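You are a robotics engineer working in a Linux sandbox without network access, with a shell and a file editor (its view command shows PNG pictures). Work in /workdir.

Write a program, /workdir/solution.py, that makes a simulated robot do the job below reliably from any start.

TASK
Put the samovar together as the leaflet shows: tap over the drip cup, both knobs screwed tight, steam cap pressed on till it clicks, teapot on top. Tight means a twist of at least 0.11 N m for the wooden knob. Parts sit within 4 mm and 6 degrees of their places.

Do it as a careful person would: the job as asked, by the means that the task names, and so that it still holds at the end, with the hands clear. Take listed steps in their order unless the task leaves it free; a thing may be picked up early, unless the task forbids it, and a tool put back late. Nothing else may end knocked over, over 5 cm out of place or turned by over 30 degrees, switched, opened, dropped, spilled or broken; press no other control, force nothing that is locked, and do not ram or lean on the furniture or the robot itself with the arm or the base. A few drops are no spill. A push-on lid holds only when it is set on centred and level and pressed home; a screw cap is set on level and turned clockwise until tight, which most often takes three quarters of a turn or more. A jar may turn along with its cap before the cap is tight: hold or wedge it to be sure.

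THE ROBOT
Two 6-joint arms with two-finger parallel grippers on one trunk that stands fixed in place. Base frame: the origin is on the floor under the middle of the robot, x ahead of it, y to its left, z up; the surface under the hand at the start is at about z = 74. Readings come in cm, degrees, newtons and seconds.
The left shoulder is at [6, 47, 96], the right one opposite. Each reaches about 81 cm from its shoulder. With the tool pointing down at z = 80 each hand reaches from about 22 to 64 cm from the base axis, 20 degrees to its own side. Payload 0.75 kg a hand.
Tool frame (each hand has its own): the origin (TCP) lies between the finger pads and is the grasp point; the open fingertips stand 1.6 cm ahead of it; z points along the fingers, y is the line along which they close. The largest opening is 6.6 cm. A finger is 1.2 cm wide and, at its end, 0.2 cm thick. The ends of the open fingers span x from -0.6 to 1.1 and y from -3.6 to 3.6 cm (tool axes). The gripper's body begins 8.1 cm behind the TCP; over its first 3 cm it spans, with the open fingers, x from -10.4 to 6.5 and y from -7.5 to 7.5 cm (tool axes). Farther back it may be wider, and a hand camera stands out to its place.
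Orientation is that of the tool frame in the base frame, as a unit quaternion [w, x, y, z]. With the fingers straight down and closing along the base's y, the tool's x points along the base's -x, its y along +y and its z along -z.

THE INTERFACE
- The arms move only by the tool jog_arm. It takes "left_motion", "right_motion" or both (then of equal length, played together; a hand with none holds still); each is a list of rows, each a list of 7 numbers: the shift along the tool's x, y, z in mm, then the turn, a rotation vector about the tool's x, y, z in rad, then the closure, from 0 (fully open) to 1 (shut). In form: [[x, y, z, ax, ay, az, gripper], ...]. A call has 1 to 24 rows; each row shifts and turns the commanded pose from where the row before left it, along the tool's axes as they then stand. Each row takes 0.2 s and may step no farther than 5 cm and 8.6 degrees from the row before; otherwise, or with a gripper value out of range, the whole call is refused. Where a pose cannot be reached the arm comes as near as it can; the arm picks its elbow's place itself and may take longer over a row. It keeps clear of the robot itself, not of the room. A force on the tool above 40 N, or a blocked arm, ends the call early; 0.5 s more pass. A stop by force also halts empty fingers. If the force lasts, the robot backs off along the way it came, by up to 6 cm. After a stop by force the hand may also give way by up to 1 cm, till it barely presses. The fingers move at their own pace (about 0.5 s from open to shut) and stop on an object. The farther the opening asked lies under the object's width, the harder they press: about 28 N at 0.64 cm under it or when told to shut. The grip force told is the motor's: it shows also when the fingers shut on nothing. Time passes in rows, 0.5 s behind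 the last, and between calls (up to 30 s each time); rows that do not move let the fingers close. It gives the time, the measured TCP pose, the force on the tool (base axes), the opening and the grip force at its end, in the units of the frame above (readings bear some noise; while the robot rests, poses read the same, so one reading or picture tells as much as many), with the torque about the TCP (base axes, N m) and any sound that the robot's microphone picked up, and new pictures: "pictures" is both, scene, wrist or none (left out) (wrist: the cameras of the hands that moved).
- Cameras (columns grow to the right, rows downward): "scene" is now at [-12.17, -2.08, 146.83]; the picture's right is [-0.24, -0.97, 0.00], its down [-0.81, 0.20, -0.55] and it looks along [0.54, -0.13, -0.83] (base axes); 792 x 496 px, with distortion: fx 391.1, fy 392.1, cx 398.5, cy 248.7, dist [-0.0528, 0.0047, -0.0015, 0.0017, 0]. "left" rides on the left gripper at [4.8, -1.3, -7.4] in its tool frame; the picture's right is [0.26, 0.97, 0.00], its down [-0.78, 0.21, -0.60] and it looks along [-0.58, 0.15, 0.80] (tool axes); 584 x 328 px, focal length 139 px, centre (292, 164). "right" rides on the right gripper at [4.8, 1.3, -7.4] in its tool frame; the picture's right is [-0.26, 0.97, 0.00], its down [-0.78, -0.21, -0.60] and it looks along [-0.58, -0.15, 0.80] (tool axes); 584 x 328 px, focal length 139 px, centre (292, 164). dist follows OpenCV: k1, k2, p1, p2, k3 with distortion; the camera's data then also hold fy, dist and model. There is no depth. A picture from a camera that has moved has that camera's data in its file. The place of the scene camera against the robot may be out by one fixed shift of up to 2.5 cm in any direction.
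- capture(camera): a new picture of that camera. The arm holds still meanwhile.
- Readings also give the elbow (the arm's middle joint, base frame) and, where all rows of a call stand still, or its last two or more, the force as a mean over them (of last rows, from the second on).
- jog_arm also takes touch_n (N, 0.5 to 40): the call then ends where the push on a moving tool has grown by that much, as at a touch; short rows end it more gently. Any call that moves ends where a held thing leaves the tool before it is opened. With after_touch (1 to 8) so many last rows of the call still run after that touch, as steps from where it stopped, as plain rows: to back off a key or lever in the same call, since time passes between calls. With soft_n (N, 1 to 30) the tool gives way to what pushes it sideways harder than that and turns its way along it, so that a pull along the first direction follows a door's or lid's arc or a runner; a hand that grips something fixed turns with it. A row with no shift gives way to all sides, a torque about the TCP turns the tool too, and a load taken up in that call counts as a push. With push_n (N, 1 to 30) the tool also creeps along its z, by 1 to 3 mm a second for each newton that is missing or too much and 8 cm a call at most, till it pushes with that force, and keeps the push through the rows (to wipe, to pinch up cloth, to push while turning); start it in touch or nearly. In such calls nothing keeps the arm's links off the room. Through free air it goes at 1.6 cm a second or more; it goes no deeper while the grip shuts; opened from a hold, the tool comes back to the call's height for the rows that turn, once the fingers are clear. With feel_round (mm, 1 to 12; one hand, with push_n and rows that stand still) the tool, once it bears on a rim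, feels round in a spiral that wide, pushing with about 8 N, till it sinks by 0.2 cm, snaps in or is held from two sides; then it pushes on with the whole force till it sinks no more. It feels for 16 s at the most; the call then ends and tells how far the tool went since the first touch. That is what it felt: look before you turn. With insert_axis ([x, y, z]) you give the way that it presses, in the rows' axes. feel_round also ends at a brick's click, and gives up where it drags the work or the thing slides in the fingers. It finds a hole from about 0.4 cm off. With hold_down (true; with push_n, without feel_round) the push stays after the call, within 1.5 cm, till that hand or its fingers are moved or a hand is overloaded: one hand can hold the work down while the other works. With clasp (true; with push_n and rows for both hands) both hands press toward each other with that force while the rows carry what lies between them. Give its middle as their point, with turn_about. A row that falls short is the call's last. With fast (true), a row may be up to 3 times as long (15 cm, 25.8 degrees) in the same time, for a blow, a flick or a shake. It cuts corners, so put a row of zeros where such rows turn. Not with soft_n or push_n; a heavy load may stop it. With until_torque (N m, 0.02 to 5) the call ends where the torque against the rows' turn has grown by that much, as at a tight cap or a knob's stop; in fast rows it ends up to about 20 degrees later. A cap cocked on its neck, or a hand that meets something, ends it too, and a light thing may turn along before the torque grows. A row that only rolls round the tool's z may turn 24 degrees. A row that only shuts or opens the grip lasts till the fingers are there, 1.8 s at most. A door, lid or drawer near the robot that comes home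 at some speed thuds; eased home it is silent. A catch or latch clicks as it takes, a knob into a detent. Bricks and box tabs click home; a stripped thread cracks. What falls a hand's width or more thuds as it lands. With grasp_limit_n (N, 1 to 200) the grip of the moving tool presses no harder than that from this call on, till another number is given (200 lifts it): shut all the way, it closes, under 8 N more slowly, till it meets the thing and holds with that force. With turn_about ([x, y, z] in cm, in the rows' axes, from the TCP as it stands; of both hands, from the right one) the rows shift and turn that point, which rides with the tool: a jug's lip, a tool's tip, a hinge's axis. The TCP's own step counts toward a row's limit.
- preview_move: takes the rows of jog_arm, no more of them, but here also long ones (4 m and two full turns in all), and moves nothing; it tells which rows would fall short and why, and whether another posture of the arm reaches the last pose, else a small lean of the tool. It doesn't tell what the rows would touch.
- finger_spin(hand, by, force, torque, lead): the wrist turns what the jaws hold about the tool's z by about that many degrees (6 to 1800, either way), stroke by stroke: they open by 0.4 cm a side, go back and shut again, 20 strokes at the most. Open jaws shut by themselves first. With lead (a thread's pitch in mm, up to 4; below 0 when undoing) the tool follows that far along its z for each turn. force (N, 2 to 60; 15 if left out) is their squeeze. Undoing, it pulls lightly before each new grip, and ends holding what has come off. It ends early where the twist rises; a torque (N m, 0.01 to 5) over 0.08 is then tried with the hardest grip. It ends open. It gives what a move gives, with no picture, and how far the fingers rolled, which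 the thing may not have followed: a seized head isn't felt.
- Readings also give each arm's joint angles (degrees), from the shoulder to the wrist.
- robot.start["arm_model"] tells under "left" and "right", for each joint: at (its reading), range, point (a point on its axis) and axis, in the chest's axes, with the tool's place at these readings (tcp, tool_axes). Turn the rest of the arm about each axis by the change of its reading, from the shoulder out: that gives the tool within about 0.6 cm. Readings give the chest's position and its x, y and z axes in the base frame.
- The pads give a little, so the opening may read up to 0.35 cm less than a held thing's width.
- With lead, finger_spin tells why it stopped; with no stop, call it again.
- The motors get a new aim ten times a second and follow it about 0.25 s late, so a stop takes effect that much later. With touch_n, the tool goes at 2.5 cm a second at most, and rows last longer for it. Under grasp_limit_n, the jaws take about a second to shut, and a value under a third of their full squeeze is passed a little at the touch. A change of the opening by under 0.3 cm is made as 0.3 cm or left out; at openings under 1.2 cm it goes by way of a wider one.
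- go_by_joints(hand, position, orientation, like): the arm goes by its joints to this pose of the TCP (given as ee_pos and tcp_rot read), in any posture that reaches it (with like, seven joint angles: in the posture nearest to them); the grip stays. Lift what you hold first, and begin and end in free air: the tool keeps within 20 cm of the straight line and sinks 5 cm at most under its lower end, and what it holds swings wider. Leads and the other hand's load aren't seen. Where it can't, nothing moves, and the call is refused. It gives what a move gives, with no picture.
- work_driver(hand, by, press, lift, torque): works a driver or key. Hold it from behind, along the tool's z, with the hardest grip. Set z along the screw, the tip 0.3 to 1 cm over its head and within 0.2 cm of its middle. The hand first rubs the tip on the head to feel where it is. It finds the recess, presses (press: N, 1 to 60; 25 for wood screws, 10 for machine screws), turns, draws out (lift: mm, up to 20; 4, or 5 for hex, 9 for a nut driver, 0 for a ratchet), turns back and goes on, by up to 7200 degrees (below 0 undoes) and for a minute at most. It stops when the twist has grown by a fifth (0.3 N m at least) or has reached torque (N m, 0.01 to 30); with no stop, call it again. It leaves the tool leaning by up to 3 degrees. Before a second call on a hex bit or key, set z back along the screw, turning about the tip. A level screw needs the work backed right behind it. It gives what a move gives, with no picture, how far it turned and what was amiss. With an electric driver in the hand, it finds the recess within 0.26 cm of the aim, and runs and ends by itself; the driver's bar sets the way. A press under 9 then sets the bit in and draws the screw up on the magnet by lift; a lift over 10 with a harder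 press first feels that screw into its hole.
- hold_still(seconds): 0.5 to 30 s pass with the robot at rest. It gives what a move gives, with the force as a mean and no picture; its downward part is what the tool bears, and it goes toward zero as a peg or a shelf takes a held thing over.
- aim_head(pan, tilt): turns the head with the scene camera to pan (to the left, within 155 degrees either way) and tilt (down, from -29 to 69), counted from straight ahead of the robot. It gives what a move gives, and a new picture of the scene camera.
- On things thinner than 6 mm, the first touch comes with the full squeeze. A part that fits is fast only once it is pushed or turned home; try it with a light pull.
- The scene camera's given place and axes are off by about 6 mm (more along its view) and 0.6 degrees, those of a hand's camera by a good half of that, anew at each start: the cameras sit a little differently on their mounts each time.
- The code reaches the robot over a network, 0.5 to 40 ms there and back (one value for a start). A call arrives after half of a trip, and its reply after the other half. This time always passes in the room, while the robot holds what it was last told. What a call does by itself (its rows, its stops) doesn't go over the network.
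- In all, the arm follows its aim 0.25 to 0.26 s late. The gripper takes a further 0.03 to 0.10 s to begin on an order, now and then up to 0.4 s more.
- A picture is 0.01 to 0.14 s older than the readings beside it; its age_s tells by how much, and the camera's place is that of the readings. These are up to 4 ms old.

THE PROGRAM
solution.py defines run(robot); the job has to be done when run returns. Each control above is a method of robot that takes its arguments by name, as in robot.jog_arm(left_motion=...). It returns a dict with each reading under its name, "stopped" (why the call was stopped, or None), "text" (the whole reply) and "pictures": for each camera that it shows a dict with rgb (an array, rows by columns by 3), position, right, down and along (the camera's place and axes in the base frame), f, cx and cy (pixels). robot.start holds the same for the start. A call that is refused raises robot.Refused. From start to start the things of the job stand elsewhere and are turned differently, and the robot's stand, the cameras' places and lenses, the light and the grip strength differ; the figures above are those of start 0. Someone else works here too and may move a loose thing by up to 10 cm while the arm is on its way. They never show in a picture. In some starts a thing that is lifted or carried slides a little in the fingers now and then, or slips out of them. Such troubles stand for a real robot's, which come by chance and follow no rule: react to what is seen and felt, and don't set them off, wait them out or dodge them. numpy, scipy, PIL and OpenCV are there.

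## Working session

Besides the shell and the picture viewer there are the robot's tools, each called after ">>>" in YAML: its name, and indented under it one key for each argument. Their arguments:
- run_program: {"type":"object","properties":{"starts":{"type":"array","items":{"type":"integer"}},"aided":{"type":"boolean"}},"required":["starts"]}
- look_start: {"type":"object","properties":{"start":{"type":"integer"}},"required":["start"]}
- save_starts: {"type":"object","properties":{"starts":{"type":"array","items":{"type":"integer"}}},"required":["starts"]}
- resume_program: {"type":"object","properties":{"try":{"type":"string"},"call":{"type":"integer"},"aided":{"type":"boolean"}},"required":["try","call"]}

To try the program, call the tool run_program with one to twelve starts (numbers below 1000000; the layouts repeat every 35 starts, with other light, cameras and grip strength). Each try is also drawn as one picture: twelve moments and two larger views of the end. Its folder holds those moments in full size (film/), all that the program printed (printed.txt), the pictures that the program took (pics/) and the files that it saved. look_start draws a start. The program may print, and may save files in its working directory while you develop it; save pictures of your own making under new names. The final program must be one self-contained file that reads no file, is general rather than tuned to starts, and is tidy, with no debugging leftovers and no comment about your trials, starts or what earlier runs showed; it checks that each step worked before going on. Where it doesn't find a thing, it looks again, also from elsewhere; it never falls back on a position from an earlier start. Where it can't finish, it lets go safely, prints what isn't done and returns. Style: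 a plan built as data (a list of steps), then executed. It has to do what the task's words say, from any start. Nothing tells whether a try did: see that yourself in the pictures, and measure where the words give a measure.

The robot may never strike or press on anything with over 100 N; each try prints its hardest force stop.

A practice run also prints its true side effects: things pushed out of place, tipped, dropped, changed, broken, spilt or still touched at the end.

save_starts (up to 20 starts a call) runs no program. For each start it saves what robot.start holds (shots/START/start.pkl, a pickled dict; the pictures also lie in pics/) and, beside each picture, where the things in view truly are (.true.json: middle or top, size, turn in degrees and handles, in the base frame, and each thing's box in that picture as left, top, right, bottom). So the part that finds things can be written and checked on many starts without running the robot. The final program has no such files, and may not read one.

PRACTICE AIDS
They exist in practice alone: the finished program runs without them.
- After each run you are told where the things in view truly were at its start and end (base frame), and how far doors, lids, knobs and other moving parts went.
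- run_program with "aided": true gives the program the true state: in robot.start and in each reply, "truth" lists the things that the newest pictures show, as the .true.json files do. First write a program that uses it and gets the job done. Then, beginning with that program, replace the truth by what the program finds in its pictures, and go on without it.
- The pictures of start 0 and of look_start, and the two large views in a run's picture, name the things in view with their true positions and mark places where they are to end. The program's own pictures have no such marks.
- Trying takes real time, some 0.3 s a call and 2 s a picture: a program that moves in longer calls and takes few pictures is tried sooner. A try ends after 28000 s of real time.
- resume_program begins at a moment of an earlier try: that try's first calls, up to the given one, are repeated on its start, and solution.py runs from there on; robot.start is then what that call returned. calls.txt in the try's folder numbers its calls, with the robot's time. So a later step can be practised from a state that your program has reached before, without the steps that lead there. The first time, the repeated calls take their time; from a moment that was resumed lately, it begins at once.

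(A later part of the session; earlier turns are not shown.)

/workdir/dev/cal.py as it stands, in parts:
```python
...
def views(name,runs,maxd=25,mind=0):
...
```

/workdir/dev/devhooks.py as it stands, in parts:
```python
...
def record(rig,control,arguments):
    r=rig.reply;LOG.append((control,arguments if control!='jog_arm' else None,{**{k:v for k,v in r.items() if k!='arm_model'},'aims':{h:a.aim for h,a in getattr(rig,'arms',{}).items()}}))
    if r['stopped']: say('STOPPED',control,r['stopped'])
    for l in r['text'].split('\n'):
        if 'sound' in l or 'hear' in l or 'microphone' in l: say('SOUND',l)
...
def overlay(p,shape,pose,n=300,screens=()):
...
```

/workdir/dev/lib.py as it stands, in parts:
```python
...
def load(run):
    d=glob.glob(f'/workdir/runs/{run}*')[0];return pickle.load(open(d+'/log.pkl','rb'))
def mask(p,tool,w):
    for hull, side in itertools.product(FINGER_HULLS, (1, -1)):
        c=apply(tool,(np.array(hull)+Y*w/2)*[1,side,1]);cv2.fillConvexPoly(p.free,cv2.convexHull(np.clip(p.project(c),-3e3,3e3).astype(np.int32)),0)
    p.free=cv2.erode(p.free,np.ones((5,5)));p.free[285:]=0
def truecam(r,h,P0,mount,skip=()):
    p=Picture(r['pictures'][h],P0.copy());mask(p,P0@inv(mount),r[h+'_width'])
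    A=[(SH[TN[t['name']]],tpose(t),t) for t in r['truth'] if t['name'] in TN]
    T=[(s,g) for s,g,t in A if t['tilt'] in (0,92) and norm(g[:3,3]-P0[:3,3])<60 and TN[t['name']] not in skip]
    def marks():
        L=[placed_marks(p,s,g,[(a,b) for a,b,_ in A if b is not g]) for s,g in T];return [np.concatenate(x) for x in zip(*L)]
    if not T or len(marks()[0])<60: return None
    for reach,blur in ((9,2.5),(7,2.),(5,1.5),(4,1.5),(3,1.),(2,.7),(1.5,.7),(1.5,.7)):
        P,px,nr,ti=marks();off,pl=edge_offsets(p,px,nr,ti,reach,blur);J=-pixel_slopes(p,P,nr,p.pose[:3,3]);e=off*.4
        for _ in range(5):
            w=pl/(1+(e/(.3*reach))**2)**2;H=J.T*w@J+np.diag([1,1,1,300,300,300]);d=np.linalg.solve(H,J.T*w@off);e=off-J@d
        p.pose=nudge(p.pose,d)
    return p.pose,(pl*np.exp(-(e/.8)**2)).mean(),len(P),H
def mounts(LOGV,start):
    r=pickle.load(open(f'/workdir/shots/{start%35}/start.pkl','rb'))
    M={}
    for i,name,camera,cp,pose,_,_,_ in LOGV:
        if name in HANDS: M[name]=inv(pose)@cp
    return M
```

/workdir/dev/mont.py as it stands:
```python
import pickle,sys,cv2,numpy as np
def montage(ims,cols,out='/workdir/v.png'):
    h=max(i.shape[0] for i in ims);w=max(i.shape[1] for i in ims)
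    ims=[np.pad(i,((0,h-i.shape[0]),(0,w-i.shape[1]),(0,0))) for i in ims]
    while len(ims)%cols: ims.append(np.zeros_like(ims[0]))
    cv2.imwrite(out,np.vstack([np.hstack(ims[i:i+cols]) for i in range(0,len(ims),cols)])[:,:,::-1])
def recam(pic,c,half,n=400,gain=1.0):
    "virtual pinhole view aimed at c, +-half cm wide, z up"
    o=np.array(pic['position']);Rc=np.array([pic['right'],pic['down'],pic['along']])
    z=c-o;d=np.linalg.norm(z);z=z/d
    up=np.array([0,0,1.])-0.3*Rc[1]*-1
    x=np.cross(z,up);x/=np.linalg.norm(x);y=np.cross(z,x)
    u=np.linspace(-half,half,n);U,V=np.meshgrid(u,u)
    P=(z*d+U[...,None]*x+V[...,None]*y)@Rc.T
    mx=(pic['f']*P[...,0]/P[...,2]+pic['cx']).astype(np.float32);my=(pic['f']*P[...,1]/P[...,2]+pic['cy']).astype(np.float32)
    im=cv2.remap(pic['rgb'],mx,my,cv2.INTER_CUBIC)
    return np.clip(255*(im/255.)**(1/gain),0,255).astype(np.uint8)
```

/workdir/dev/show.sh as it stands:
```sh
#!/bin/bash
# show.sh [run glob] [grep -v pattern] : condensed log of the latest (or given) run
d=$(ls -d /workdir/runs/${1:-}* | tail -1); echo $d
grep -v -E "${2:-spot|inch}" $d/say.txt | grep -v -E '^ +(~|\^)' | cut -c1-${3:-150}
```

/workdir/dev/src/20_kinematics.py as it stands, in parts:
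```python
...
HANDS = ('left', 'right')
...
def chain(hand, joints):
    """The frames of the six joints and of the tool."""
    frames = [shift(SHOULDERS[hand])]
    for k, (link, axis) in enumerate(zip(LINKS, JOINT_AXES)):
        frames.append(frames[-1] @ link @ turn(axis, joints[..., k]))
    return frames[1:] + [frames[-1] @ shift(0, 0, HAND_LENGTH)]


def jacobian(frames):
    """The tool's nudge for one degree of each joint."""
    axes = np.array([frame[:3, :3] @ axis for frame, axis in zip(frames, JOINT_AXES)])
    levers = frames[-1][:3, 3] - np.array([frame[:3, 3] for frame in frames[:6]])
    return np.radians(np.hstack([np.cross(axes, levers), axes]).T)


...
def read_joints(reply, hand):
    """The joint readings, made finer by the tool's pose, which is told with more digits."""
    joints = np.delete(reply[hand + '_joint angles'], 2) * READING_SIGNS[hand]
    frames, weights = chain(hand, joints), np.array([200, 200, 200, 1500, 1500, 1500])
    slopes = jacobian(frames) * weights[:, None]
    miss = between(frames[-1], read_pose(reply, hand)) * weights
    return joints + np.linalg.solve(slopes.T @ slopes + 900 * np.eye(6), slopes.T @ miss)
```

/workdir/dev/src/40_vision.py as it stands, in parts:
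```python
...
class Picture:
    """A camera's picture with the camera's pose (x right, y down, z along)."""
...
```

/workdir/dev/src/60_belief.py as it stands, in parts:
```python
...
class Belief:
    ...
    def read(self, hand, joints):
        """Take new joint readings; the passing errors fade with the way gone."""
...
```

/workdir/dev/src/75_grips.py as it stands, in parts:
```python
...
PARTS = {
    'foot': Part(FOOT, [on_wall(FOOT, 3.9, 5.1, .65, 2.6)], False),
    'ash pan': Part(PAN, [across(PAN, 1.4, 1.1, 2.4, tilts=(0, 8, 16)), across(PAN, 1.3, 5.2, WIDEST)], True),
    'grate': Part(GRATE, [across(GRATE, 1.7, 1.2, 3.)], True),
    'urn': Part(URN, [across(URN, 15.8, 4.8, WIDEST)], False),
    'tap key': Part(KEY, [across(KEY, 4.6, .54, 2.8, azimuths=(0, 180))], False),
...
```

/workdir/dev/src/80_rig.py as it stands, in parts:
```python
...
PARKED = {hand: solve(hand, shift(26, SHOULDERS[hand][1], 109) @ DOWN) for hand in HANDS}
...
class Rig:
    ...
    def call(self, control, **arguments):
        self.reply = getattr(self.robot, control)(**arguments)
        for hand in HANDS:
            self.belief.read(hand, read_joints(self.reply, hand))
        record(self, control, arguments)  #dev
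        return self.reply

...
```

```bash
cd /workdir/dev; ./show.sh 016 'inch|spot' 190
```

```text
/workdir/runs/016_start2
[10]   pick foot right miss [ 0.11  0.02  0.03  0.01 -0.01 -0.  ] [  42.99   55.02   57.3   -18.89   42.72 -145.09]
[12]   width 1.29
[14]   drag [12.94 -2.81  0.08  1.31 -0.97 -1.28] 1.29
[15]   drag [ 8.07 -2.17  0.2   1.48 -0.58 -2.67] 1.29
[16]   drag [ 2.42 -0.55  1.05  1.3  -1.32 -1.82] 0.55
[17]   drag [ 1.46 -0.14  1.07  1.52 -1.74 -1.09] 0.55
[19]   opened [-0.38  0.2   0.48  1.36 -0.55 -0.19]
[21] LEG ash pan right cost 2.7 True [ 32.8 -11.9  74. ] -> [41.09 -0.02 75.7 ] grip z [-0.12  0.07 -0.99]
[32]   pick ash pan right miss [ 0.01  0.03  0.07  0.   -0.   -0.  ] [ 55.86  36.36  97.28 -10.79  47.29  93.82]
[34]   width 1.07
[37]   in hand [ 0.17  0.   -0.06 -0.    0.    0.01] z 76.77411469571368 F 
[46]   settled True [ 0.02  0.05 -4.92  0.   -0.    0.  ]
[47]    down 4.40 [ 0.13  0.08  4.45  0.29 -0.24  0.01] [1.1, 0.6, 1.0]
[48]    down 3.90 [ 0.17  0.12  3.96  0.3  -0.26  0.  ] [1.1, 0.7, 0.1]
[49]    down 3.40 [ 0.16  0.08  3.49  0.3  -0.28 -0.01] [-0.1, 1.1, 1.4]
[50]    down 2.90 [ 0.12  0.03  3.04  0.35 -0.32 -0.01] [0.6, 1.2, 1.0]
[51]    down 2.40 [ 0.14 -0.03  2.49  0.03 -0.29  0.06] [-3.7, -2.9, -0.4]
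[52]    down 1.90 [ 0.23  0.11  2.26  0.41 -0.49 -0.06] [-2.3, -1.6, 4.9]
[53]    down 1.40 [-0.03 -0.05  1.3  -0.06  0.11 -0.1 ] [-1.0, -0.6, 0.4]
[54]    down 0.90 [ 0.12  0.07  0.82  0.19 -0.18 -0.14] [0.2, -0.9, -0.1]
[55]    down 0.40 [ 0.18  0.13  0.73  0.36 -0.31 -0.15] [-3.4, -3.3, 3.6]
[56]    down -0.10 [ 0.21  0.15  0.59  0.41 -0.35 -0.16] [-3.0, -4.6, 8.1]
[57]    down -0.60 [ 0.28  0.25  0.53  0.66 -0.65 -0.11] [-5.0, -6.6, 14.1]
[59]   opened [ 0.13  0.14 -0.05 -0.47 -0.23  0.07]
[61]   placed ash pan [ 0.23  0.2   0.55  0.54 -0.52  0.01]
[61] LEG grate right cost 1.7 True [ 36.96 -23.79  74.  ] -> [41.18  0.01 77.81] grip z [-0.04  0.17 -0.98]
[72]   pick grate right miss [ 0.03  0.06 -0.03  0.   -0.   -0.  ] [ 40.23  25.76 117.9  -13.09  29.89  48.43]
[74]   width 1.07
[79]    weigh [-0.19  1.76  0.49  0.29  0.56 -0.59  0.12  0.21 -2.95]
[81]    weigh [ 0.2   0.41 -0.37  0.31  0.37 -0.12  0.23  0.28 -0.23]
[83]    weigh [ 0.04  1.66  0.55  0.12  0.64  0.03 -0.18 -0.04 -2.99]
[85]    weigh [ 0.08  0.08 -0.15  0.24  0.17 -0.32  0.4   0.3  -0.31]
[85]   WEIGH grate lag [ 0.03  0.98  0.13  0.24  0.44 -0.25] free [ 0.03  0.81  0.06 -0.01  0.32 -0.14] F [ 0.14  0.19 -1.62] levers [ 0.   -0.38 -0.22 -0.01 -0.02 -0.  ] band [[0.07 0.77 0.
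[85]   in hand [-0.2   0.01  0.06 -0.   -0.01  0.01] z 76.93801022442199 F [0.4, 0.3, -0.31]
[92]   settled True [ 0.04  0.01 -2.76  0.    0.   -0.  ]
[93]    down 2.30 [-0.03  0.01  2.17 -0.19 -0.08  0.02] [-3.0, -3.9, -2.0]
[94]    down 1.80 [ 0.07  0.13  1.96  0.26 -0.35  0.06] [-0.9, 1.3, 0.2]
[95]    down 1.30 [ 0.08  0.14  1.39  0.3  -0.35  0.1 ] [0.8, 0.4, 0.9]
[96]    down 0.80 [ 0.06  0.11  0.9   0.33 -0.32  0.11] [0.7, 0.6, 0.3]
[97]    down 0.30 [ 0.04  0.08  0.75  0.21 -0.21  0.05] [-1.8, -2.9, 4.0]
[98]    down -0.20 [ 0.18  0.22  0.75  0.72 -0.65  0.16] [-1.8, -1.1, 13.7]
[100]   opened [-0.19 -0.1   0.03 -0.95 -0.14  0.36]
[102]   placed grate [ 0.18  0.22  0.76  0.72 -0.65  0.15]
[102] LEG urn left cost 0.4 True [50.97 23.54 74.01] -> [41.22 -0.07 78.7 ] grip z [ 0.3   0.17 -0.94]
[112]   pick urn left miss [ 0.02 -0.05  0.03 -0.   -0.   -0.01] [-34.7   25.31  86.72  20.89  56.64 -61.02]
[114]   width 5.0
[119]    weigh [-0.05  2.86  1.62 -0.81  0.53  0.27  1.16 -0.91 -8.66]
[121]    weigh [ 0.16  0.59  0.92 -0.19 -0.22  0.36 -0.26  0.49 -5.88]
[123]    weigh [-0.07  2.92  1.39 -0.71  0.62  0.19  1.13 -1.06 -8.11]
[125]    weigh [ 0.08  0.8   0.61 -0.12  0.03  0.05 -0.21  0.36 -5.53]
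[125]   WEIGH urn lag [ 0.03  1.79  1.13 -0.46  0.24  0.22] free [ 0.14  1.14  0.37 -0.15  0.41 -0.05] F [ 0.45 -0.28 -7.04] levers [-0.   -0.51 -0.34  0.06 -0.04  0.  ] band [[0.09 0.99 0.3
[125]   in hand [-0.2  -0.05 -0.17  0.   -0.01 -0.  ] z 78.86980200862995 F [-0.21, 0.36, -5.53]
[133]   settled True [-0.03 -0.02 -1.75 -0.   -0.   -0.  ]
[134]    down 1.40 [ 0.01 -0.22  1.4  -0.29 -0.07  0.15] [4.2, -5.6, -5.7]
[135]    down 0.90 [ 0.26 -0.52  1.41 -0.91 -0.56  0.17] [2.0, -2.7, 2.7]
[136]    down 0.40 [ 0.42 -0.83  1.43 -1.43 -0.92  0.18] [-1.7, 2.8, 7.4]
[138]   opened [-0.01 -0.04 -0.4   0.36 -0.19  0.96]
[140]   placed urn [ 0.47 -0.53  1.02 -9.44 -4.28  0.04]
[140] LEG tap key left cost 1.9 True [29.61 23.11 73.95] -> [29.14  0.17 82.76] grip z [ 0.  0. -1.]
[149]   pick tap key left miss [-0.12  0.03  0.02  0.    0.    0.  ] [-46.57  19.09 121.59   1.94  39.19  11.79]
[151]   width 0.48
[154]   in hand [-0.15 -0.04 -0.07  0.01 -0.02  0.  ] z 77.1384274649266 F 
[159] Traceback (most recent call last):
  File "solution.py", line 1232, in run
    try: experiment(w)
  File "solution.py", line 1266, in experiment
    w.bring('tap key',B.pose('urn')@shift(*SOCKET,4.1)@turn(Z,[0,180]),'urn',2.4)
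  File "solution.py", line 1169, in bring
    return self.carry(name, leg, onto, depth, finish)
  File "solution.py", line 1140, in carry
    self.lower(leg.hand, name, goal, depth)
  File "solution.py", line 1105, in lower
    self.check(hand, name)
  File "solution.py", line 1042, in check
    raise Trouble(f'the {name} is not where it was')
<run_path>.Trouble: the tap key is not where it was
```

View /workdir/runs/016_start2/film.png

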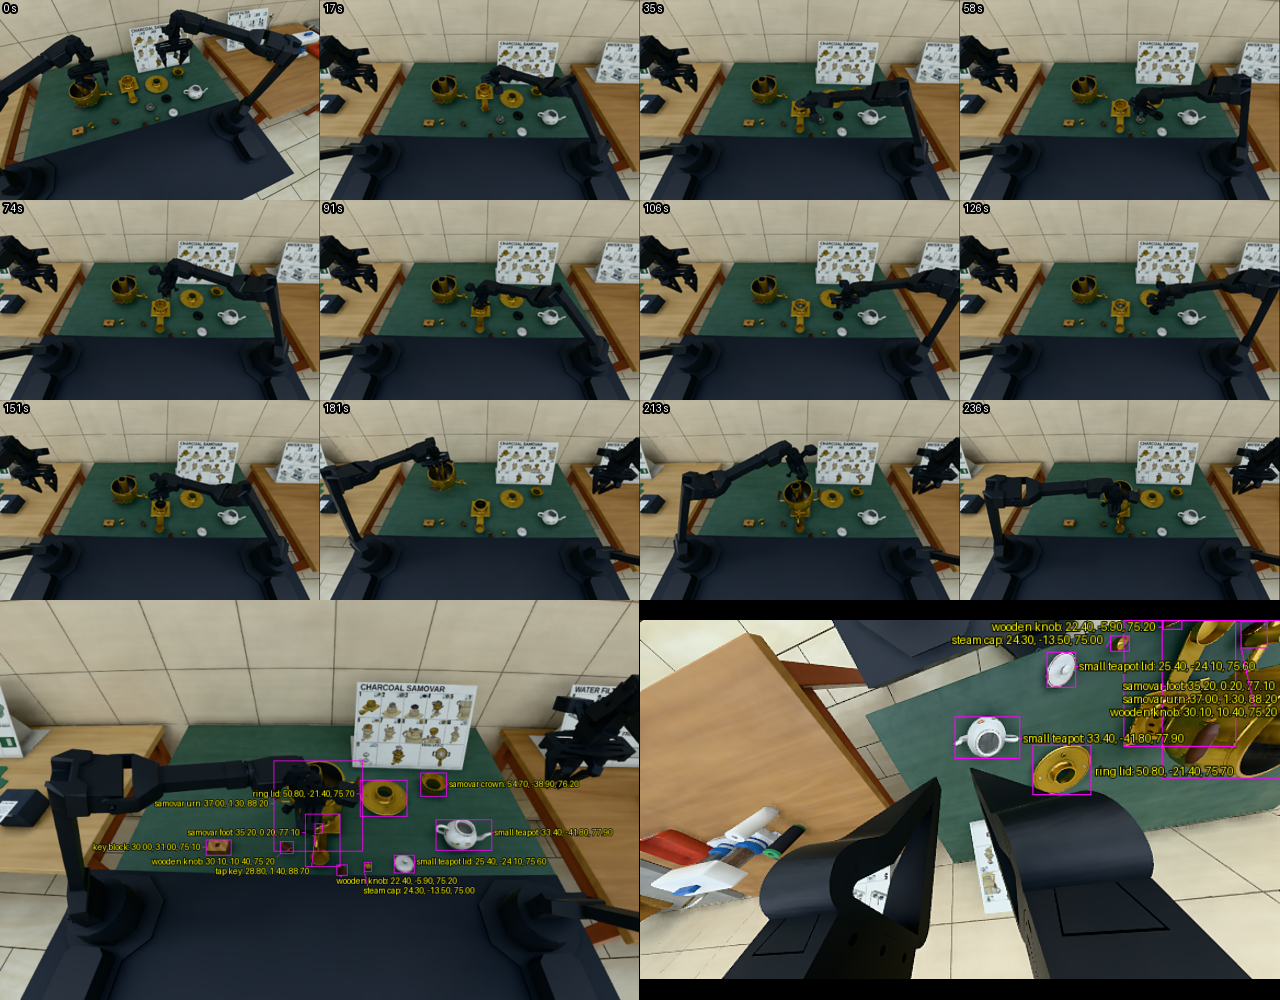

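```bash
cd /workdir/dev; cat > k1.py <<'E'
exec(open('lib.py').read())
L,V=load(sys.argv[1])
for h in HANDS:
    A=[];T=[]
    for c,arg,r in L:
        if c!='jog_arm' or r['stopped']: continue
        q=read_joints(r,h);F=np.r_[r.get(h+'_mean force',r[h+'_contact_force']),np.array(r[h+'_wrist_torque'])*100]
        if abs(q-PARKED[h]).max()<5: continue
        A.append(q-r['aims'][h]);T.append(np.degrees(jacobian(chain(h,q))).T@F/100)
    A=np.array(A);T=np.array(T)
    print(h,len(A))
    for j in range(6):
        p=np.polyfit(A[:,j],T[:,j],1);print(j+1,p,np.corrcoef(A[:,j],T[:,j])[0,1].round(2),A[:,j].std().round(2))
seen={}
for i,(c,arg,r) in enumerate(L,1):
    for t in r.get('truth',[]):
        if t['name'] in ('ash pan','iron grate','samovar urn','samovar foot'):
            k=(t['name'],tuple(t['centre']),t['yaw'],t['tilt'])
            if k not in seen: seen[k]=1;print(i,k,t['foot_top_z'])
E
sed -i "s/'aims':{h:a.aim for h,a in getattr(rig,'arms',{}).items()}/'aims':{h:a.aim for h,a in getattr(rig,'arms',{}).items()}/" devhooks.py; python3 k1.py 016; grep -n "self.aim = aims" src/70_arm.py
```

```text
left 39
1 [-0.   -0.02] -0.11 6.76
2 [-0.01  1.12] -0.04 9.02
3 [-0.03  0.72] -0.25 14.35
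4 [-0.   -0.07] -0.07 4.39
5 [0.02 0.16] 0.26 9.32
6 [0.   0.01] 0.13 14.27
right 81
1 [-0.   -0.05] -0.05 5.09
2 [0.   0.17] 0.0 8.48
3 [-0.03  0.2 ] -0.36 10.85
4 [0.   0.03] 0.01 3.01
5 [0.   0.17] 0.04 7.12
6 [0.   0.01] 0.02 22.08
1 ('samovar foot', (49.6, -2.6, 77.1), -88.0, 0) [74.0, 80.2]
1 ('ash pan', (32.8, -11.9, 75.0), 178.0, 0) [74.0, 76.0]
1 ('iron grate', (36.8, -23.7, 75.4), -104.0, 0) [74.0, 76.8]
1 ('samovar urn', (50.0, 19.9, 82.9), -12.0, 0) [74.0, 91.8]
13 ('samovar foot', (49.7, -2.6, 77.2), -88.0, 1) [73.9, 80.5]
14 ('samovar foot', (47.0, -2.7, 77.1), -92.0, 0) [74.0, 80.2]
15 ('samovar foot', (42.3, -1.8, 77.1), -94.0, 0) [74.0, 80.2]
16 ('samovar foot', (36.2, -0.1, 77.1), -92.0, 0) [74.0, 80.2]
17 ('samovar foot', (35.2, 0.2, 77.1), -91.0, 0) [74.0, 80.2]
30 ('ash pan', (32.9, -11.8, 75.0), 178.0, 1) [74.0, 76.1]
31 ('ash pan', (32.8, -11.8, 75.0), 177.0, 0) [74.0, 76.0]
33 ('ash pan', (32.8, -11.9, 75.0), 177.0, 0) [74.0, 76.0]
36 ('ash pan', (32.8, -12.0, 77.8), 177.0, 0) [76.8, 78.8]
38 ('ash pan', (38.6, -3.2, 91.5), -91.0, 0) [90.5, 92.5]
39 ('ash pan', (40.9, 0.0, 83.6), -91.0, 1) [82.6, 84.7]
41 ('ash pan', (41.3, 0.0, 81.7), -91.0, 1) [80.7, 82.8]
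43 ('ash pan', (41.2, 0.1, 81.5), -92.0, 0) [80.5, 82.5]
44 ('ash pan', (41.1, 0.0, 81.5), -92.0, 0) [80.5, 82.5]
45 ('ash pan', (41.0, 0.1, 81.5), -91.0, 0) [80.5, 82.5]
46 ('ash pan', (41.1, 0.1, 81.5), -91.0, 0) [80.5, 82.5]
47 ('ash pan', (41.3, 0.2, 81.1), -91.0, 1) [80.0, 82.1]
48 ('ash pan', (41.3, 0.2, 80.6), -91.0, 1) [79.5, 81.6]
49 ('ash pan', (41.3, 0.2, 80.1), -91.0, 1) [79.1, 81.2]
50 ('ash pan', (41.2, 0.1, 79.6), -91.0, 1) [78.6, 80.7]
51 ('ash pan', (41.2, 0.1, 79.1), -91.0, 1) [78.0, 80.1]
52 ('ash pan', (41.3, 0.2, 78.9), -91.0, 2) [77.8, 80.0]
53 ('ash pan', (41.1, 0.0, 77.9), -92.0, 3) [76.7, 79.1]
54 ('ash pan', (41.2, 0.1, 77.4), -91.0, 4) [76.2, 78.7]
55 ('ash pan', (41.3, 0.2, 77.3), -91.0, 3) [76.1, 78.5]
56 ('ash pan', (41.3, 0.2, 77.2), -92.0, 0) [76.2, 78.2]
57 ('ash pan', (41.3, 0.3, 77.2), -92.0, 0) [76.2, 78.2]
74 ('iron grate', (36.8, -23.8, 75.4), -104.0, 0) [74.0, 76.8]
76 ('iron grate', (36.5, -23.9, 78.3), -104.0, 0) [76.9, 79.7]
78 ('iron grate', (37.4, -20.7, 80.4), -105.0, 6) [78.6, 82.2]
80 ('iron grate', (36.5, -24.0, 78.2), -104.0, 1) [76.7, 79.6]
81 ('iron grate', (36.5, -24.0, 78.1), -104.0, 1) [76.7, 79.6]
82 ('iron grate', (37.3, -20.6, 80.5), -105.0, 6) [78.7, 82.4]
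83 ('iron grate', (37.3, -20.6, 80.6), -105.0, 6) [78.7, 82.4]
84 ('iron grate', (36.6, -24.0, 78.4), -104.0, 0) [77.0, 79.8]
86 ('iron grate', (38.7, -3.3, 87.4), -76.0, 0) [86.0, 88.8]
87 ('iron grate', (41.0, -0.1, 83.8), -76.0, 0) [82.4, 85.2]
89 ('iron grate', (41.1, 0.0, 81.8), -76.0, 1) [80.4, 83.3]
91 ('iron grate', (40.9, 0.1, 81.8), -76.0, 1) [80.4, 83.3]
92 ('iron grate', (41.0, 0.1, 81.8), -76.0, 1) [80.4, 83.3]
93 ('iron grate', (41.0, 0.1, 81.2), -76.0, 1) [79.8, 82.7]
94 ('iron grate', (41.1, 0.2, 81.0), -76.0, 1) [79.5, 82.5]
95 ('iron grate', (41.1, 0.2, 80.5), -76.0, 1) [79.0, 82.0]
96 ('iron grate', (41.1, 0.2, 80.0), -76.0, 1) [78.5, 81.5]
97 ('iron grate', (41.1, 0.1, 79.8), -76.0, 1) [78.4, 81.3]
98 ('iron grate', (41.2, 0.3, 79.8), -76.0, 0) [78.4, 81.2]
115 ('samovar urn', (50.3, 19.7, 83.3), -13.0, 1) [74.1, 92.6]
116 ('samovar urn', (50.8, 19.5, 87.4), -13.0, 3) [77.8, 97.0]
118 ('samovar urn', (53.9, 20.5, 91.2), -14.0, 9) [80.5, 102.0]
120 ('samovar urn', (51.1, 19.1, 89.0), -13.0, 5) [78.9, 99.1]
122 ('samovar urn', (54.0, 20.5, 91.0), -13.0, 8) [80.3, 101.7]
123 ('samovar urn', (54.0, 20.5, 91.0), -14.0, 8) [80.3, 101.7]
124 ('samovar urn', (50.9, 19.3, 87.8), -12.0, 3) [78.1, 97.5]
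126 ('samovar urn', (34.7, 3.3, 99.5), -91.0, 1) [90.4, 108.7]
127 ('samovar urn', (37.4, 0.1, 91.8), -91.0, 0) [82.7, 100.8]
129 ('samovar urn', (37.4, -0.1, 89.9), -91.0, 0) [81.0, 98.8]
131 ('samovar urn', (37.4, 0.0, 89.6), -91.0, 0) [80.7, 98.6]
132 ('samovar urn', (37.1, 0.1, 89.7), -91.0, 1) [80.6, 98.9]
133 ('samovar urn', (37.3, -0.1, 89.5), -91.0, 0) [80.4, 98.5]
134 ('samovar urn', (37.3, -0.2, 89.1), -91.0, 0) [80.2, 98.0]
135 ('samovar urn', (37.3, -0.3, 89.1), -91.0, 0) [80.2, 98.1]
136 ('samovar urn', (37.4, -0.4, 89.2), -91.0, 1) [80.0, 98.3]
137 ('samovar urn', (37.4, -0.5, 89.2), -91.0, 1) [80.0, 98.4]
138 ('samovar urn', (37.0, 1.3, 88.2), -95.0, 12) [76.1, 100.3]
53:        self.aim = aims[-1]
```

```bash
cd /workdir/dev; cat > k1.py <<'E'
exec(open('lib.py').read())
L,V=load(sys.argv[1])
for h in HANDS:
    A=[];T=[]
    for (c,arg,r),(_,_,r2) in zip(L,L[1:]):
        if c not in('jog_arm','hold_still') or r['stopped']: continue
        q=read_joints(r,h);F=np.r_[r.get(h+'_mean force',r[h+'_contact_force']),np.array(r[h+'_wrist_torque'])*100]
        if abs(q-PARKED[h]).max()<5: continue
        A.append(q-r2['aims'][h]);T.append(np.degrees(jacobian(chain(h,q))).T@F/100)
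    A=np.array(A);T=np.array(T)
    print(h,len(A))
    for j in range(6):
        p=np.polyfit(A[:,j],T[:,j],1);print(j+1,p,np.corrcoef(A[:,j],T[:,j])[0,1].round(2),A[:,j].std().round(2))
    if h=='right':
        for a,t in list(zip(A,T))[4:60]: print(a,t)
E
python3 k1.py 016; cd ..; python3 - <<'E'
import pickle
L,V=pickle.load(open('runs/016_start2/log.pkl','rb'))
print(L[56][2]['text'])
E
```

```text
left 43
1 [ 0.19 -0.02] 0.13 0.16
2 [ 1.38 -0.26] 0.54 0.87
3 [ 2.69 -1.23] 0.81 0.47
4 [ 0.55 -0.04] 0.73 0.27
5 [0.34 0.13] 0.21 0.33
6 [0.06 0.01] 0.45 0.24
right 85
1 [0.82 0.05] 0.79 0.49
2 [ 1.29 -1.36] 0.68 0.96
3 [1.22 0.21] 0.58 0.43
4 [0.07 0.03] 0.11 0.19
5 [ 0.69 -0.18] 0.45 0.3
6 [0.07 0.02] 0.5 0.31
[-0.01  1.18  0.23 -0.01  0.27 -0.12] [-0.2  -0.18 -0.13 -0.02 -0.02  0.01]
[0.29 1.17 0.18 0.19 0.31 0.49] [ 0.14 -0.48 -0.41  0.08 -0.24  0.13]
[0.02 3.57 1.45 0.44 0.61 0.06] [0.25 6.54 3.79 0.59 0.87 0.06]
[-2.35  4.5   0.41 -0.41 -0.15  1.21] [-1.73  2.81 -0.78 -0.14 -1.08  0.2 ]
[-2.96  4.2   0.33  0.18  0.03  0.86] [-2.93  3.99  0.08 -0.17 -0.52  0.24]
[-2.15  3.22  0.26 -0.3   0.39  0.07] [-1.31  4.26  0.9   0.04 -0.21  0.  ]
[-1.23  4.16 -0.15  0.47  0.76 -0.45] [-1.21  4.76  0.99  0.07 -0.29  0.01]
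[-0.03  1.04  0.52 -0.05 -0.08 -0.07] [0.2  2.88 1.3  0.23 0.17 0.  ]
[-0.06  1.04  0.49 -0.06 -0.02 -0.02] [ 0.16 -0.15 -0.29 -0.05 -0.17 -0.02]
[-0.02  2.11  0.86  0.02 -0.45 -0.07] [-0.53  1.47  0.9   0.04  0.18 -0.02]
[-0.06  1.97  0.85  0.13 -0.07 -0.28] [-0.05  1.05  0.64  0.1   0.07  0.01]
[ 0.02  2.1   0.85 -0.09 -0.3   0.  ] [-0.    0.63  0.23  0.04 -0.08 -0.01]
[ 0.02  2.07 -0.2   0.12  0.16 -0.67] [ 0.29 -0.32 -1.35 -0.14 -0.79 -0.03]
[ 0.04  1.79 -0.08  0.13  0.39 -0.77] [-0.17  0.54 -0.23 -0.08 -0.36 -0.02]
[ 0.04  1.35 -0.38 -0.03  0.25 -0.32] [ 0.   -0.09 -0.54 -0.11 -0.31 -0.04]
[ 0.21  0.4  -0.24 -0.02  0.79  0.09] [ 0.06 -0.57 -0.29  0.03  0.05  0.02]
[ 0.04  0.16  0.07  0.2   0.22 -0.49] [-0.   -1.42 -0.51 -0.06  0.14 -0.03]
[-0.22  0.28  0.15  0.18  0.24 -0.53] [ 0.23 -0.6   0.27  0.13  0.36  0.03]
[-0.05  1.02  0.06  0.1   0.57 -0.09] [-0.23 -0.34  0.12 -0.07  0.25  0.01]
[-0.08  0.94  0.12  0.17  0.37 -0.32] [-0.09  0.07  0.31  0.05  0.16  0.01]
[-0.07  0.93  0.12 -0.07  0.36 -0.19] [-0.16  0.04  0.07 -0.01  0.04  0.03]
[-0.05  0.96  0.11  0.41  0.38 -0.28] [0.04 0.15 0.43 0.1  0.22 0.02]
[-0.08  1.9   0.49 -0.11  0.25  0.14] [-0.19  0.86  0.66 -0.02  0.09 -0.01]
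[ 0.14  0.95 -0.03 -0.21  0.74  0.17] [ 0.68  0.92  1.41  0.21  0.8  -0.01]
[0.   0.59 0.69 0.03 0.42 0.14] [ 0.25  0.5   1.18  0.05  0.93 -0.  ]
[-0.17  0.76 -0.53  0.06  0.82 -0.25] [0.29 0.09 0.11 0.11 0.1  0.02]
[-0.02  0.76  0.04 -0.19  0.52  0.24] [-0.68  0.17  0.59 -0.2   0.54  0.03]
[-0.07  1.38 -0.05 -0.24  0.55  0.28] [ 0.23  0.83  1.23  0.06  0.76 -0.  ]
[-0.03  1.39  0.03 -0.01  0.84 -0.09] [ 0.39  0.17  0.74  0.07  0.66 -0.01]
[-0.02  1.38  0.05  0.17  0.93 -0.22] [ 0.34  0.59  0.89  0.1   0.6  -0.02]
[-0.08  0.71 -0.42  0.18  0.55 -0.18] [-0.31 -0.69 -0.57 -0.07 -0.19  0.  ]
[-0.08  0.84 -0.69  0.04  0.66 -0.17] [-0.26 -0.17 -0.3  -0.06 -0.18 -0.01]
[-0.09  0.72 -0.51  0.02  0.59 -0.17] [ 0.47 -0.88 -0.6   0.14 -0.13 -0.03]
[-0.09  0.45 -0.08  0.02  0.37 -0.16] [ 0.12 -0.75 -0.65  0.04 -0.25  0.02]
[-0.08  0.63  0.61 -0.16  0.51 -0.16] [ 0.74  0.99  1.47  0.21  0.95 -0.02]
[-0.09  0.42  0.03 -0.23  0.6  -0.07] [ 0.54 -2.41 -0.71  0.12  0.45 -0.02]
[-0.06  0.8  -0.34 -0.02  0.86 -0.06] [0.24 0.01 0.26 0.07 0.27 0.02]
[-0.06  0.92 -0.1   0.01  0.61  0.01] [-0.4   0.22  0.27 -0.18  0.18 -0.02]
[-0.08  0.54 -0.63  0.01  0.82  0.14] [ 0.44 -1.28  0.3   0.14  0.86  0.  ]
[-0.09  0.22 -0.72  0.    1.16  0.15] [-0.23 -3.7  -0.76 -0.    0.98  0.03]
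[-0.06 -0.23 -0.68 -0.09  1.19  0.16] [ 0.04 -6.67 -1.71  0.06  1.44 -0.  ]
[-0.02  1.   -0.02  0.32  0.56 -0.19] [ 0.2  -2.36 -0.04  0.14  0.97  0.  ]
[-0.03  1.   -0.01  0.2   0.54 -0.17] [-0.1  -0.28  0.2  -0.05  0.29 -0.03]
[-0.05  2.88 -0.42  0.12  0.88 -0.35] [-0.2   0.71  0.15  0.02 -0.24  0.05]
[-0.06  2.83 -0.4   0.1   0.87 -0.35] [ 0.03  0.82  0.15  0.06 -0.22  0.02]
[-0.06  2.52 -0.63  0.2   0.62 -0.29] [-0.16 -0.29 -1.45 -0.06 -1.05 -0.  ]
[ 0.13  1.63 -0.54  0.08  0.64 -0.5 ] [-0.2   0.19 -0.55 -0.04 -0.32  0.04]
[-0.16  0.23 -0.07  0.31  0.47 -0.59] [-0.29 -0.32 -0.02 -0.1   0.16 -0.01]
[-0.06  0.32  0.33 -0.03  0.67 -0.11] [-0.1   0.29  1.07  0.05  0.48  0.01]
[0.17 0.98 0.06 0.12 0.79 0.18] [-0.42  0.26  0.42 -0.17  0.17 -0.07]
[ 0.04  1.02  0.01  0.34  0.67 -0.16] [ 0.06  0.11  0.02 -0.01  0.02 -0.03]
[-0.04  0.08 -0.18  0.41  0.5  -0.46] [ 0.29 -0.18 -0.    0.1   0.05  0.02]
[ 0.05  0.1   0.07 -0.02  0.48 -0.23] [-0.53 -0.18  0.29 -0.11  0.21  0.01]
[-0.03  0.78  0.05  0.36  0.79 -0.59] [-0.01  0.25  0.36  0.06  0.17  0.04]
[-0.02  0.79  0.06  0.46  0.79 -0.68] [ 0.07 -0.24 -0.29 -0.04 -0.11 -0.02]
[ 0.03  0.8   0.06  0.02  0.19 -0.21] [-0.01  0.01 -0.21 -0.04 -0.07 -0.01]
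time: 92.6
left_ee_pos: [26.23, 46.94, 108.73]
left_tcp_rot: [-0.004, 0.0, 1.0, 0.001]
left_contact_force: [1.6, -0.3, 0.7]
left_wrist_torque: [-0.04, -0.07, -0.02]
left_width: 6.59
left_grasp_force: 0.1
left_joint angles: [0.3, -29.1, 0.0, 112.2, -0.1, 97.4, 0.2]
left_elbow: [-3.4, 46.98, 125.11]
right_ee_pos: [41.57, 0.49, 78.25]
right_tcp_rot: [0.069, -0.502, 0.861, 0.031]
right_contact_force: [-5.0, -6.6, 14.1]
right_wrist_torque: [-0.15, 0.18, 0.01]
right_width: 1.07
right_grasp_force: 30.2
right_joint angles: [53.1, 55.5, 0.0, 54.2, 0.2, 61.7, -7.5]
right_elbow: [22.89, -24.5, 108.09]
right joints allow a turn about the tool's z of: [180.0, -160.0]
chest position: [-0.03, -0.03, 96.01]
chest axes: [[1.0, 0.0, 0.0003], [0.0, 1.0, 0.0002], [-0.0003, -0.0002, 1.0]]
head pan, tilt: [-0.1, 50.1]
```

```bash
cd /workdir/dev; cat > views.py <<'E'
# views.py RUN call[:name] ... : raw picture (call) or overlay (call:name)
exec(open('lib.py').read())
L,V=load(sys.argv[1]);ims=[]
for a in sys.argv[2:]:
    i,_,n=a.partition(':');i=int(i)
    vs=[v for v in V if v[0]==i and (not n or v[1].startswith(n) or v[1].endswith(n))]
    r=L[i-1][2];h=vs[0][2].split()[0] if vs else list(r['pictures'])[0]
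    if not n:
        im=r['pictures'][h]['rgb'];im=np.clip(255*(im/255.)**.75,0,255).astype(np.uint8);ims+=[cv2.resize(im[:300,0:300],(300,300)),im[:300,284:584]] if h!='scene' else [im[100:400,100:400],im[100:400,400:700]];continue
    _,name,camera,cp,pose,others,good,share=vs[-1];p=Picture(r['pictures'][h],cp)
    if h!='scene':
        M=mounts(V,0);mask(p,cp@inv(M[h]),r[h+'_width'])
    im=overlay(p,PARTS[name].shape,pose,300,[(PARTS[n].shape,g) for n,g in others]);cv2.putText(im,f'{i} {name} {share:.2f}',(2,12),0,.45,(255,255,255));ims.append(im)
montage(ims,4)
E
./show.sh 016 inch 170 | grep -E '^\[(12[0-9]|13[0-9]|14[0-9]|15[0-9])\]' | grep spot | grep -E 'key  |urn|foot'; python3 views.py 016 128 130 130:urn 130:foot 154:key 157:key 159 159:key 159:urn
```

```text
[128]     spot urn         ok  d23 sh0.57 n136/135 sur0.0 [ 0.  0. -0.] [-0. -0.  0.] true-fit [-0.54  0.13 -0.03] yaw -0 tilt 0
[130]     spot urn         ok  d23 sh0.57 n137/137 sur0.0 [ 0.01 -0.    0.  ] [-0. -0.  0.] true-fit [-0.44  0.    0.03] yaw 0 tilt 0
[140]     spot urn         ok  d28 sh0.55 n211/226 sur9.1 [ 0.    0.43 -0.45] [-8.2 -3.4 -0.1] true-fit [-1.12  1.46 -0.37] yaw -4 tilt 12
[144]     spot foot        ok  d36 sh0.95 n42/40 sur0.5 [ 0.01  0.29 -0.2 ] [ 0.2 -0.   0. ] true-fit [-0.14 -0.16  0.21] yaw -0 tilt 0
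[144]     spot tap key     ok  d20 sh0.57 n91/86 sur7.7 [ 0.21 -0.73  0.07] [ 0.4  0.3 -0.4] true-fit [-0.06  0.29 -0.07] yaw -2 tilt 0
[146]     spot foot        ok  d34 sh0.93 n44/43 sur0.8 [ 0.05  0.07 -0.02] [-0.2 -0.4 -0.1] true-fit [-0.15  0.06  0.05] yaw -0 tilt 0
[146]     spot tap key     ok  d16 sh0.47 n93/91 sur0.8 [-0.05  0.01  0.14] [ 0.   0.3 -0.5] true-fit [ 0.24 -0.12 -0.17] yaw -2 tilt 0
[154]     spot tap key     ok  d13 sh0.46 n49/51 sur0.9 [ 0.16 -0.14  0.09] [-1.6 -0.3 -0.1] true-fit [ 0.1   0.07 -0.03] yaw 2 tilt 0
[157]     spot urn         ok  d25 sh0.52 n170/173 sur3.9 [-0.19 -0.18  0.25] [-0.7 -1.2 -4. ] true-fit [-1.07  1.7  -0.6 ] yaw 0 tilt 12
[157]     spot foot        ok  d30 sh0.80 n69/72 sur1.4 [ 0.15  0.16 -0.1 ] [-0.1  0.  -0.3] true-fit [-0.27 -0.04  0.14] yaw 0 tilt 0
[157]     spot tap key     ok  d13 sh0.61 n50/49 sur0.4 [0.02 0.03 0.01] [-1.  -0.1  1.5] true-fit [-0.37  0.66  0.06] yaw -1 tilt 10
[159]     spot urn         ok  d24 sh0.61 n64/65 sur0.6 [-0.03  0.03  0.04] [-0.2 -0.2 -0.3] true-fit [-1.06  1.59 -0.52] yaw -0 tilt 12
[159]     spot foot        ok  d28 sh0.77 n69/69 sur0.3 [ 0.03  0.   -0.07] [-0.2  0.  -0.1] true-fit [-0.16  0.11  0.11] yaw 0 tilt 0
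[159]     spot tap key     BAD d13 sh0.39 n49/50 sur0.6 [ 0.    0.06 -0.01] [-0.8 -0.   1. ] true-fit [-0.29  0.6   0.01] yaw -1 tilt 10Traceback (most recent call last):
  File "/workdir/dev/views.py", line 10, in <module>
    _,name,camera,cp,pose,others,good,share=vs[-1];p=Picture(r['pictures'][h],cp)
                                            ~~^^^^
IndexError: list index out of range
```

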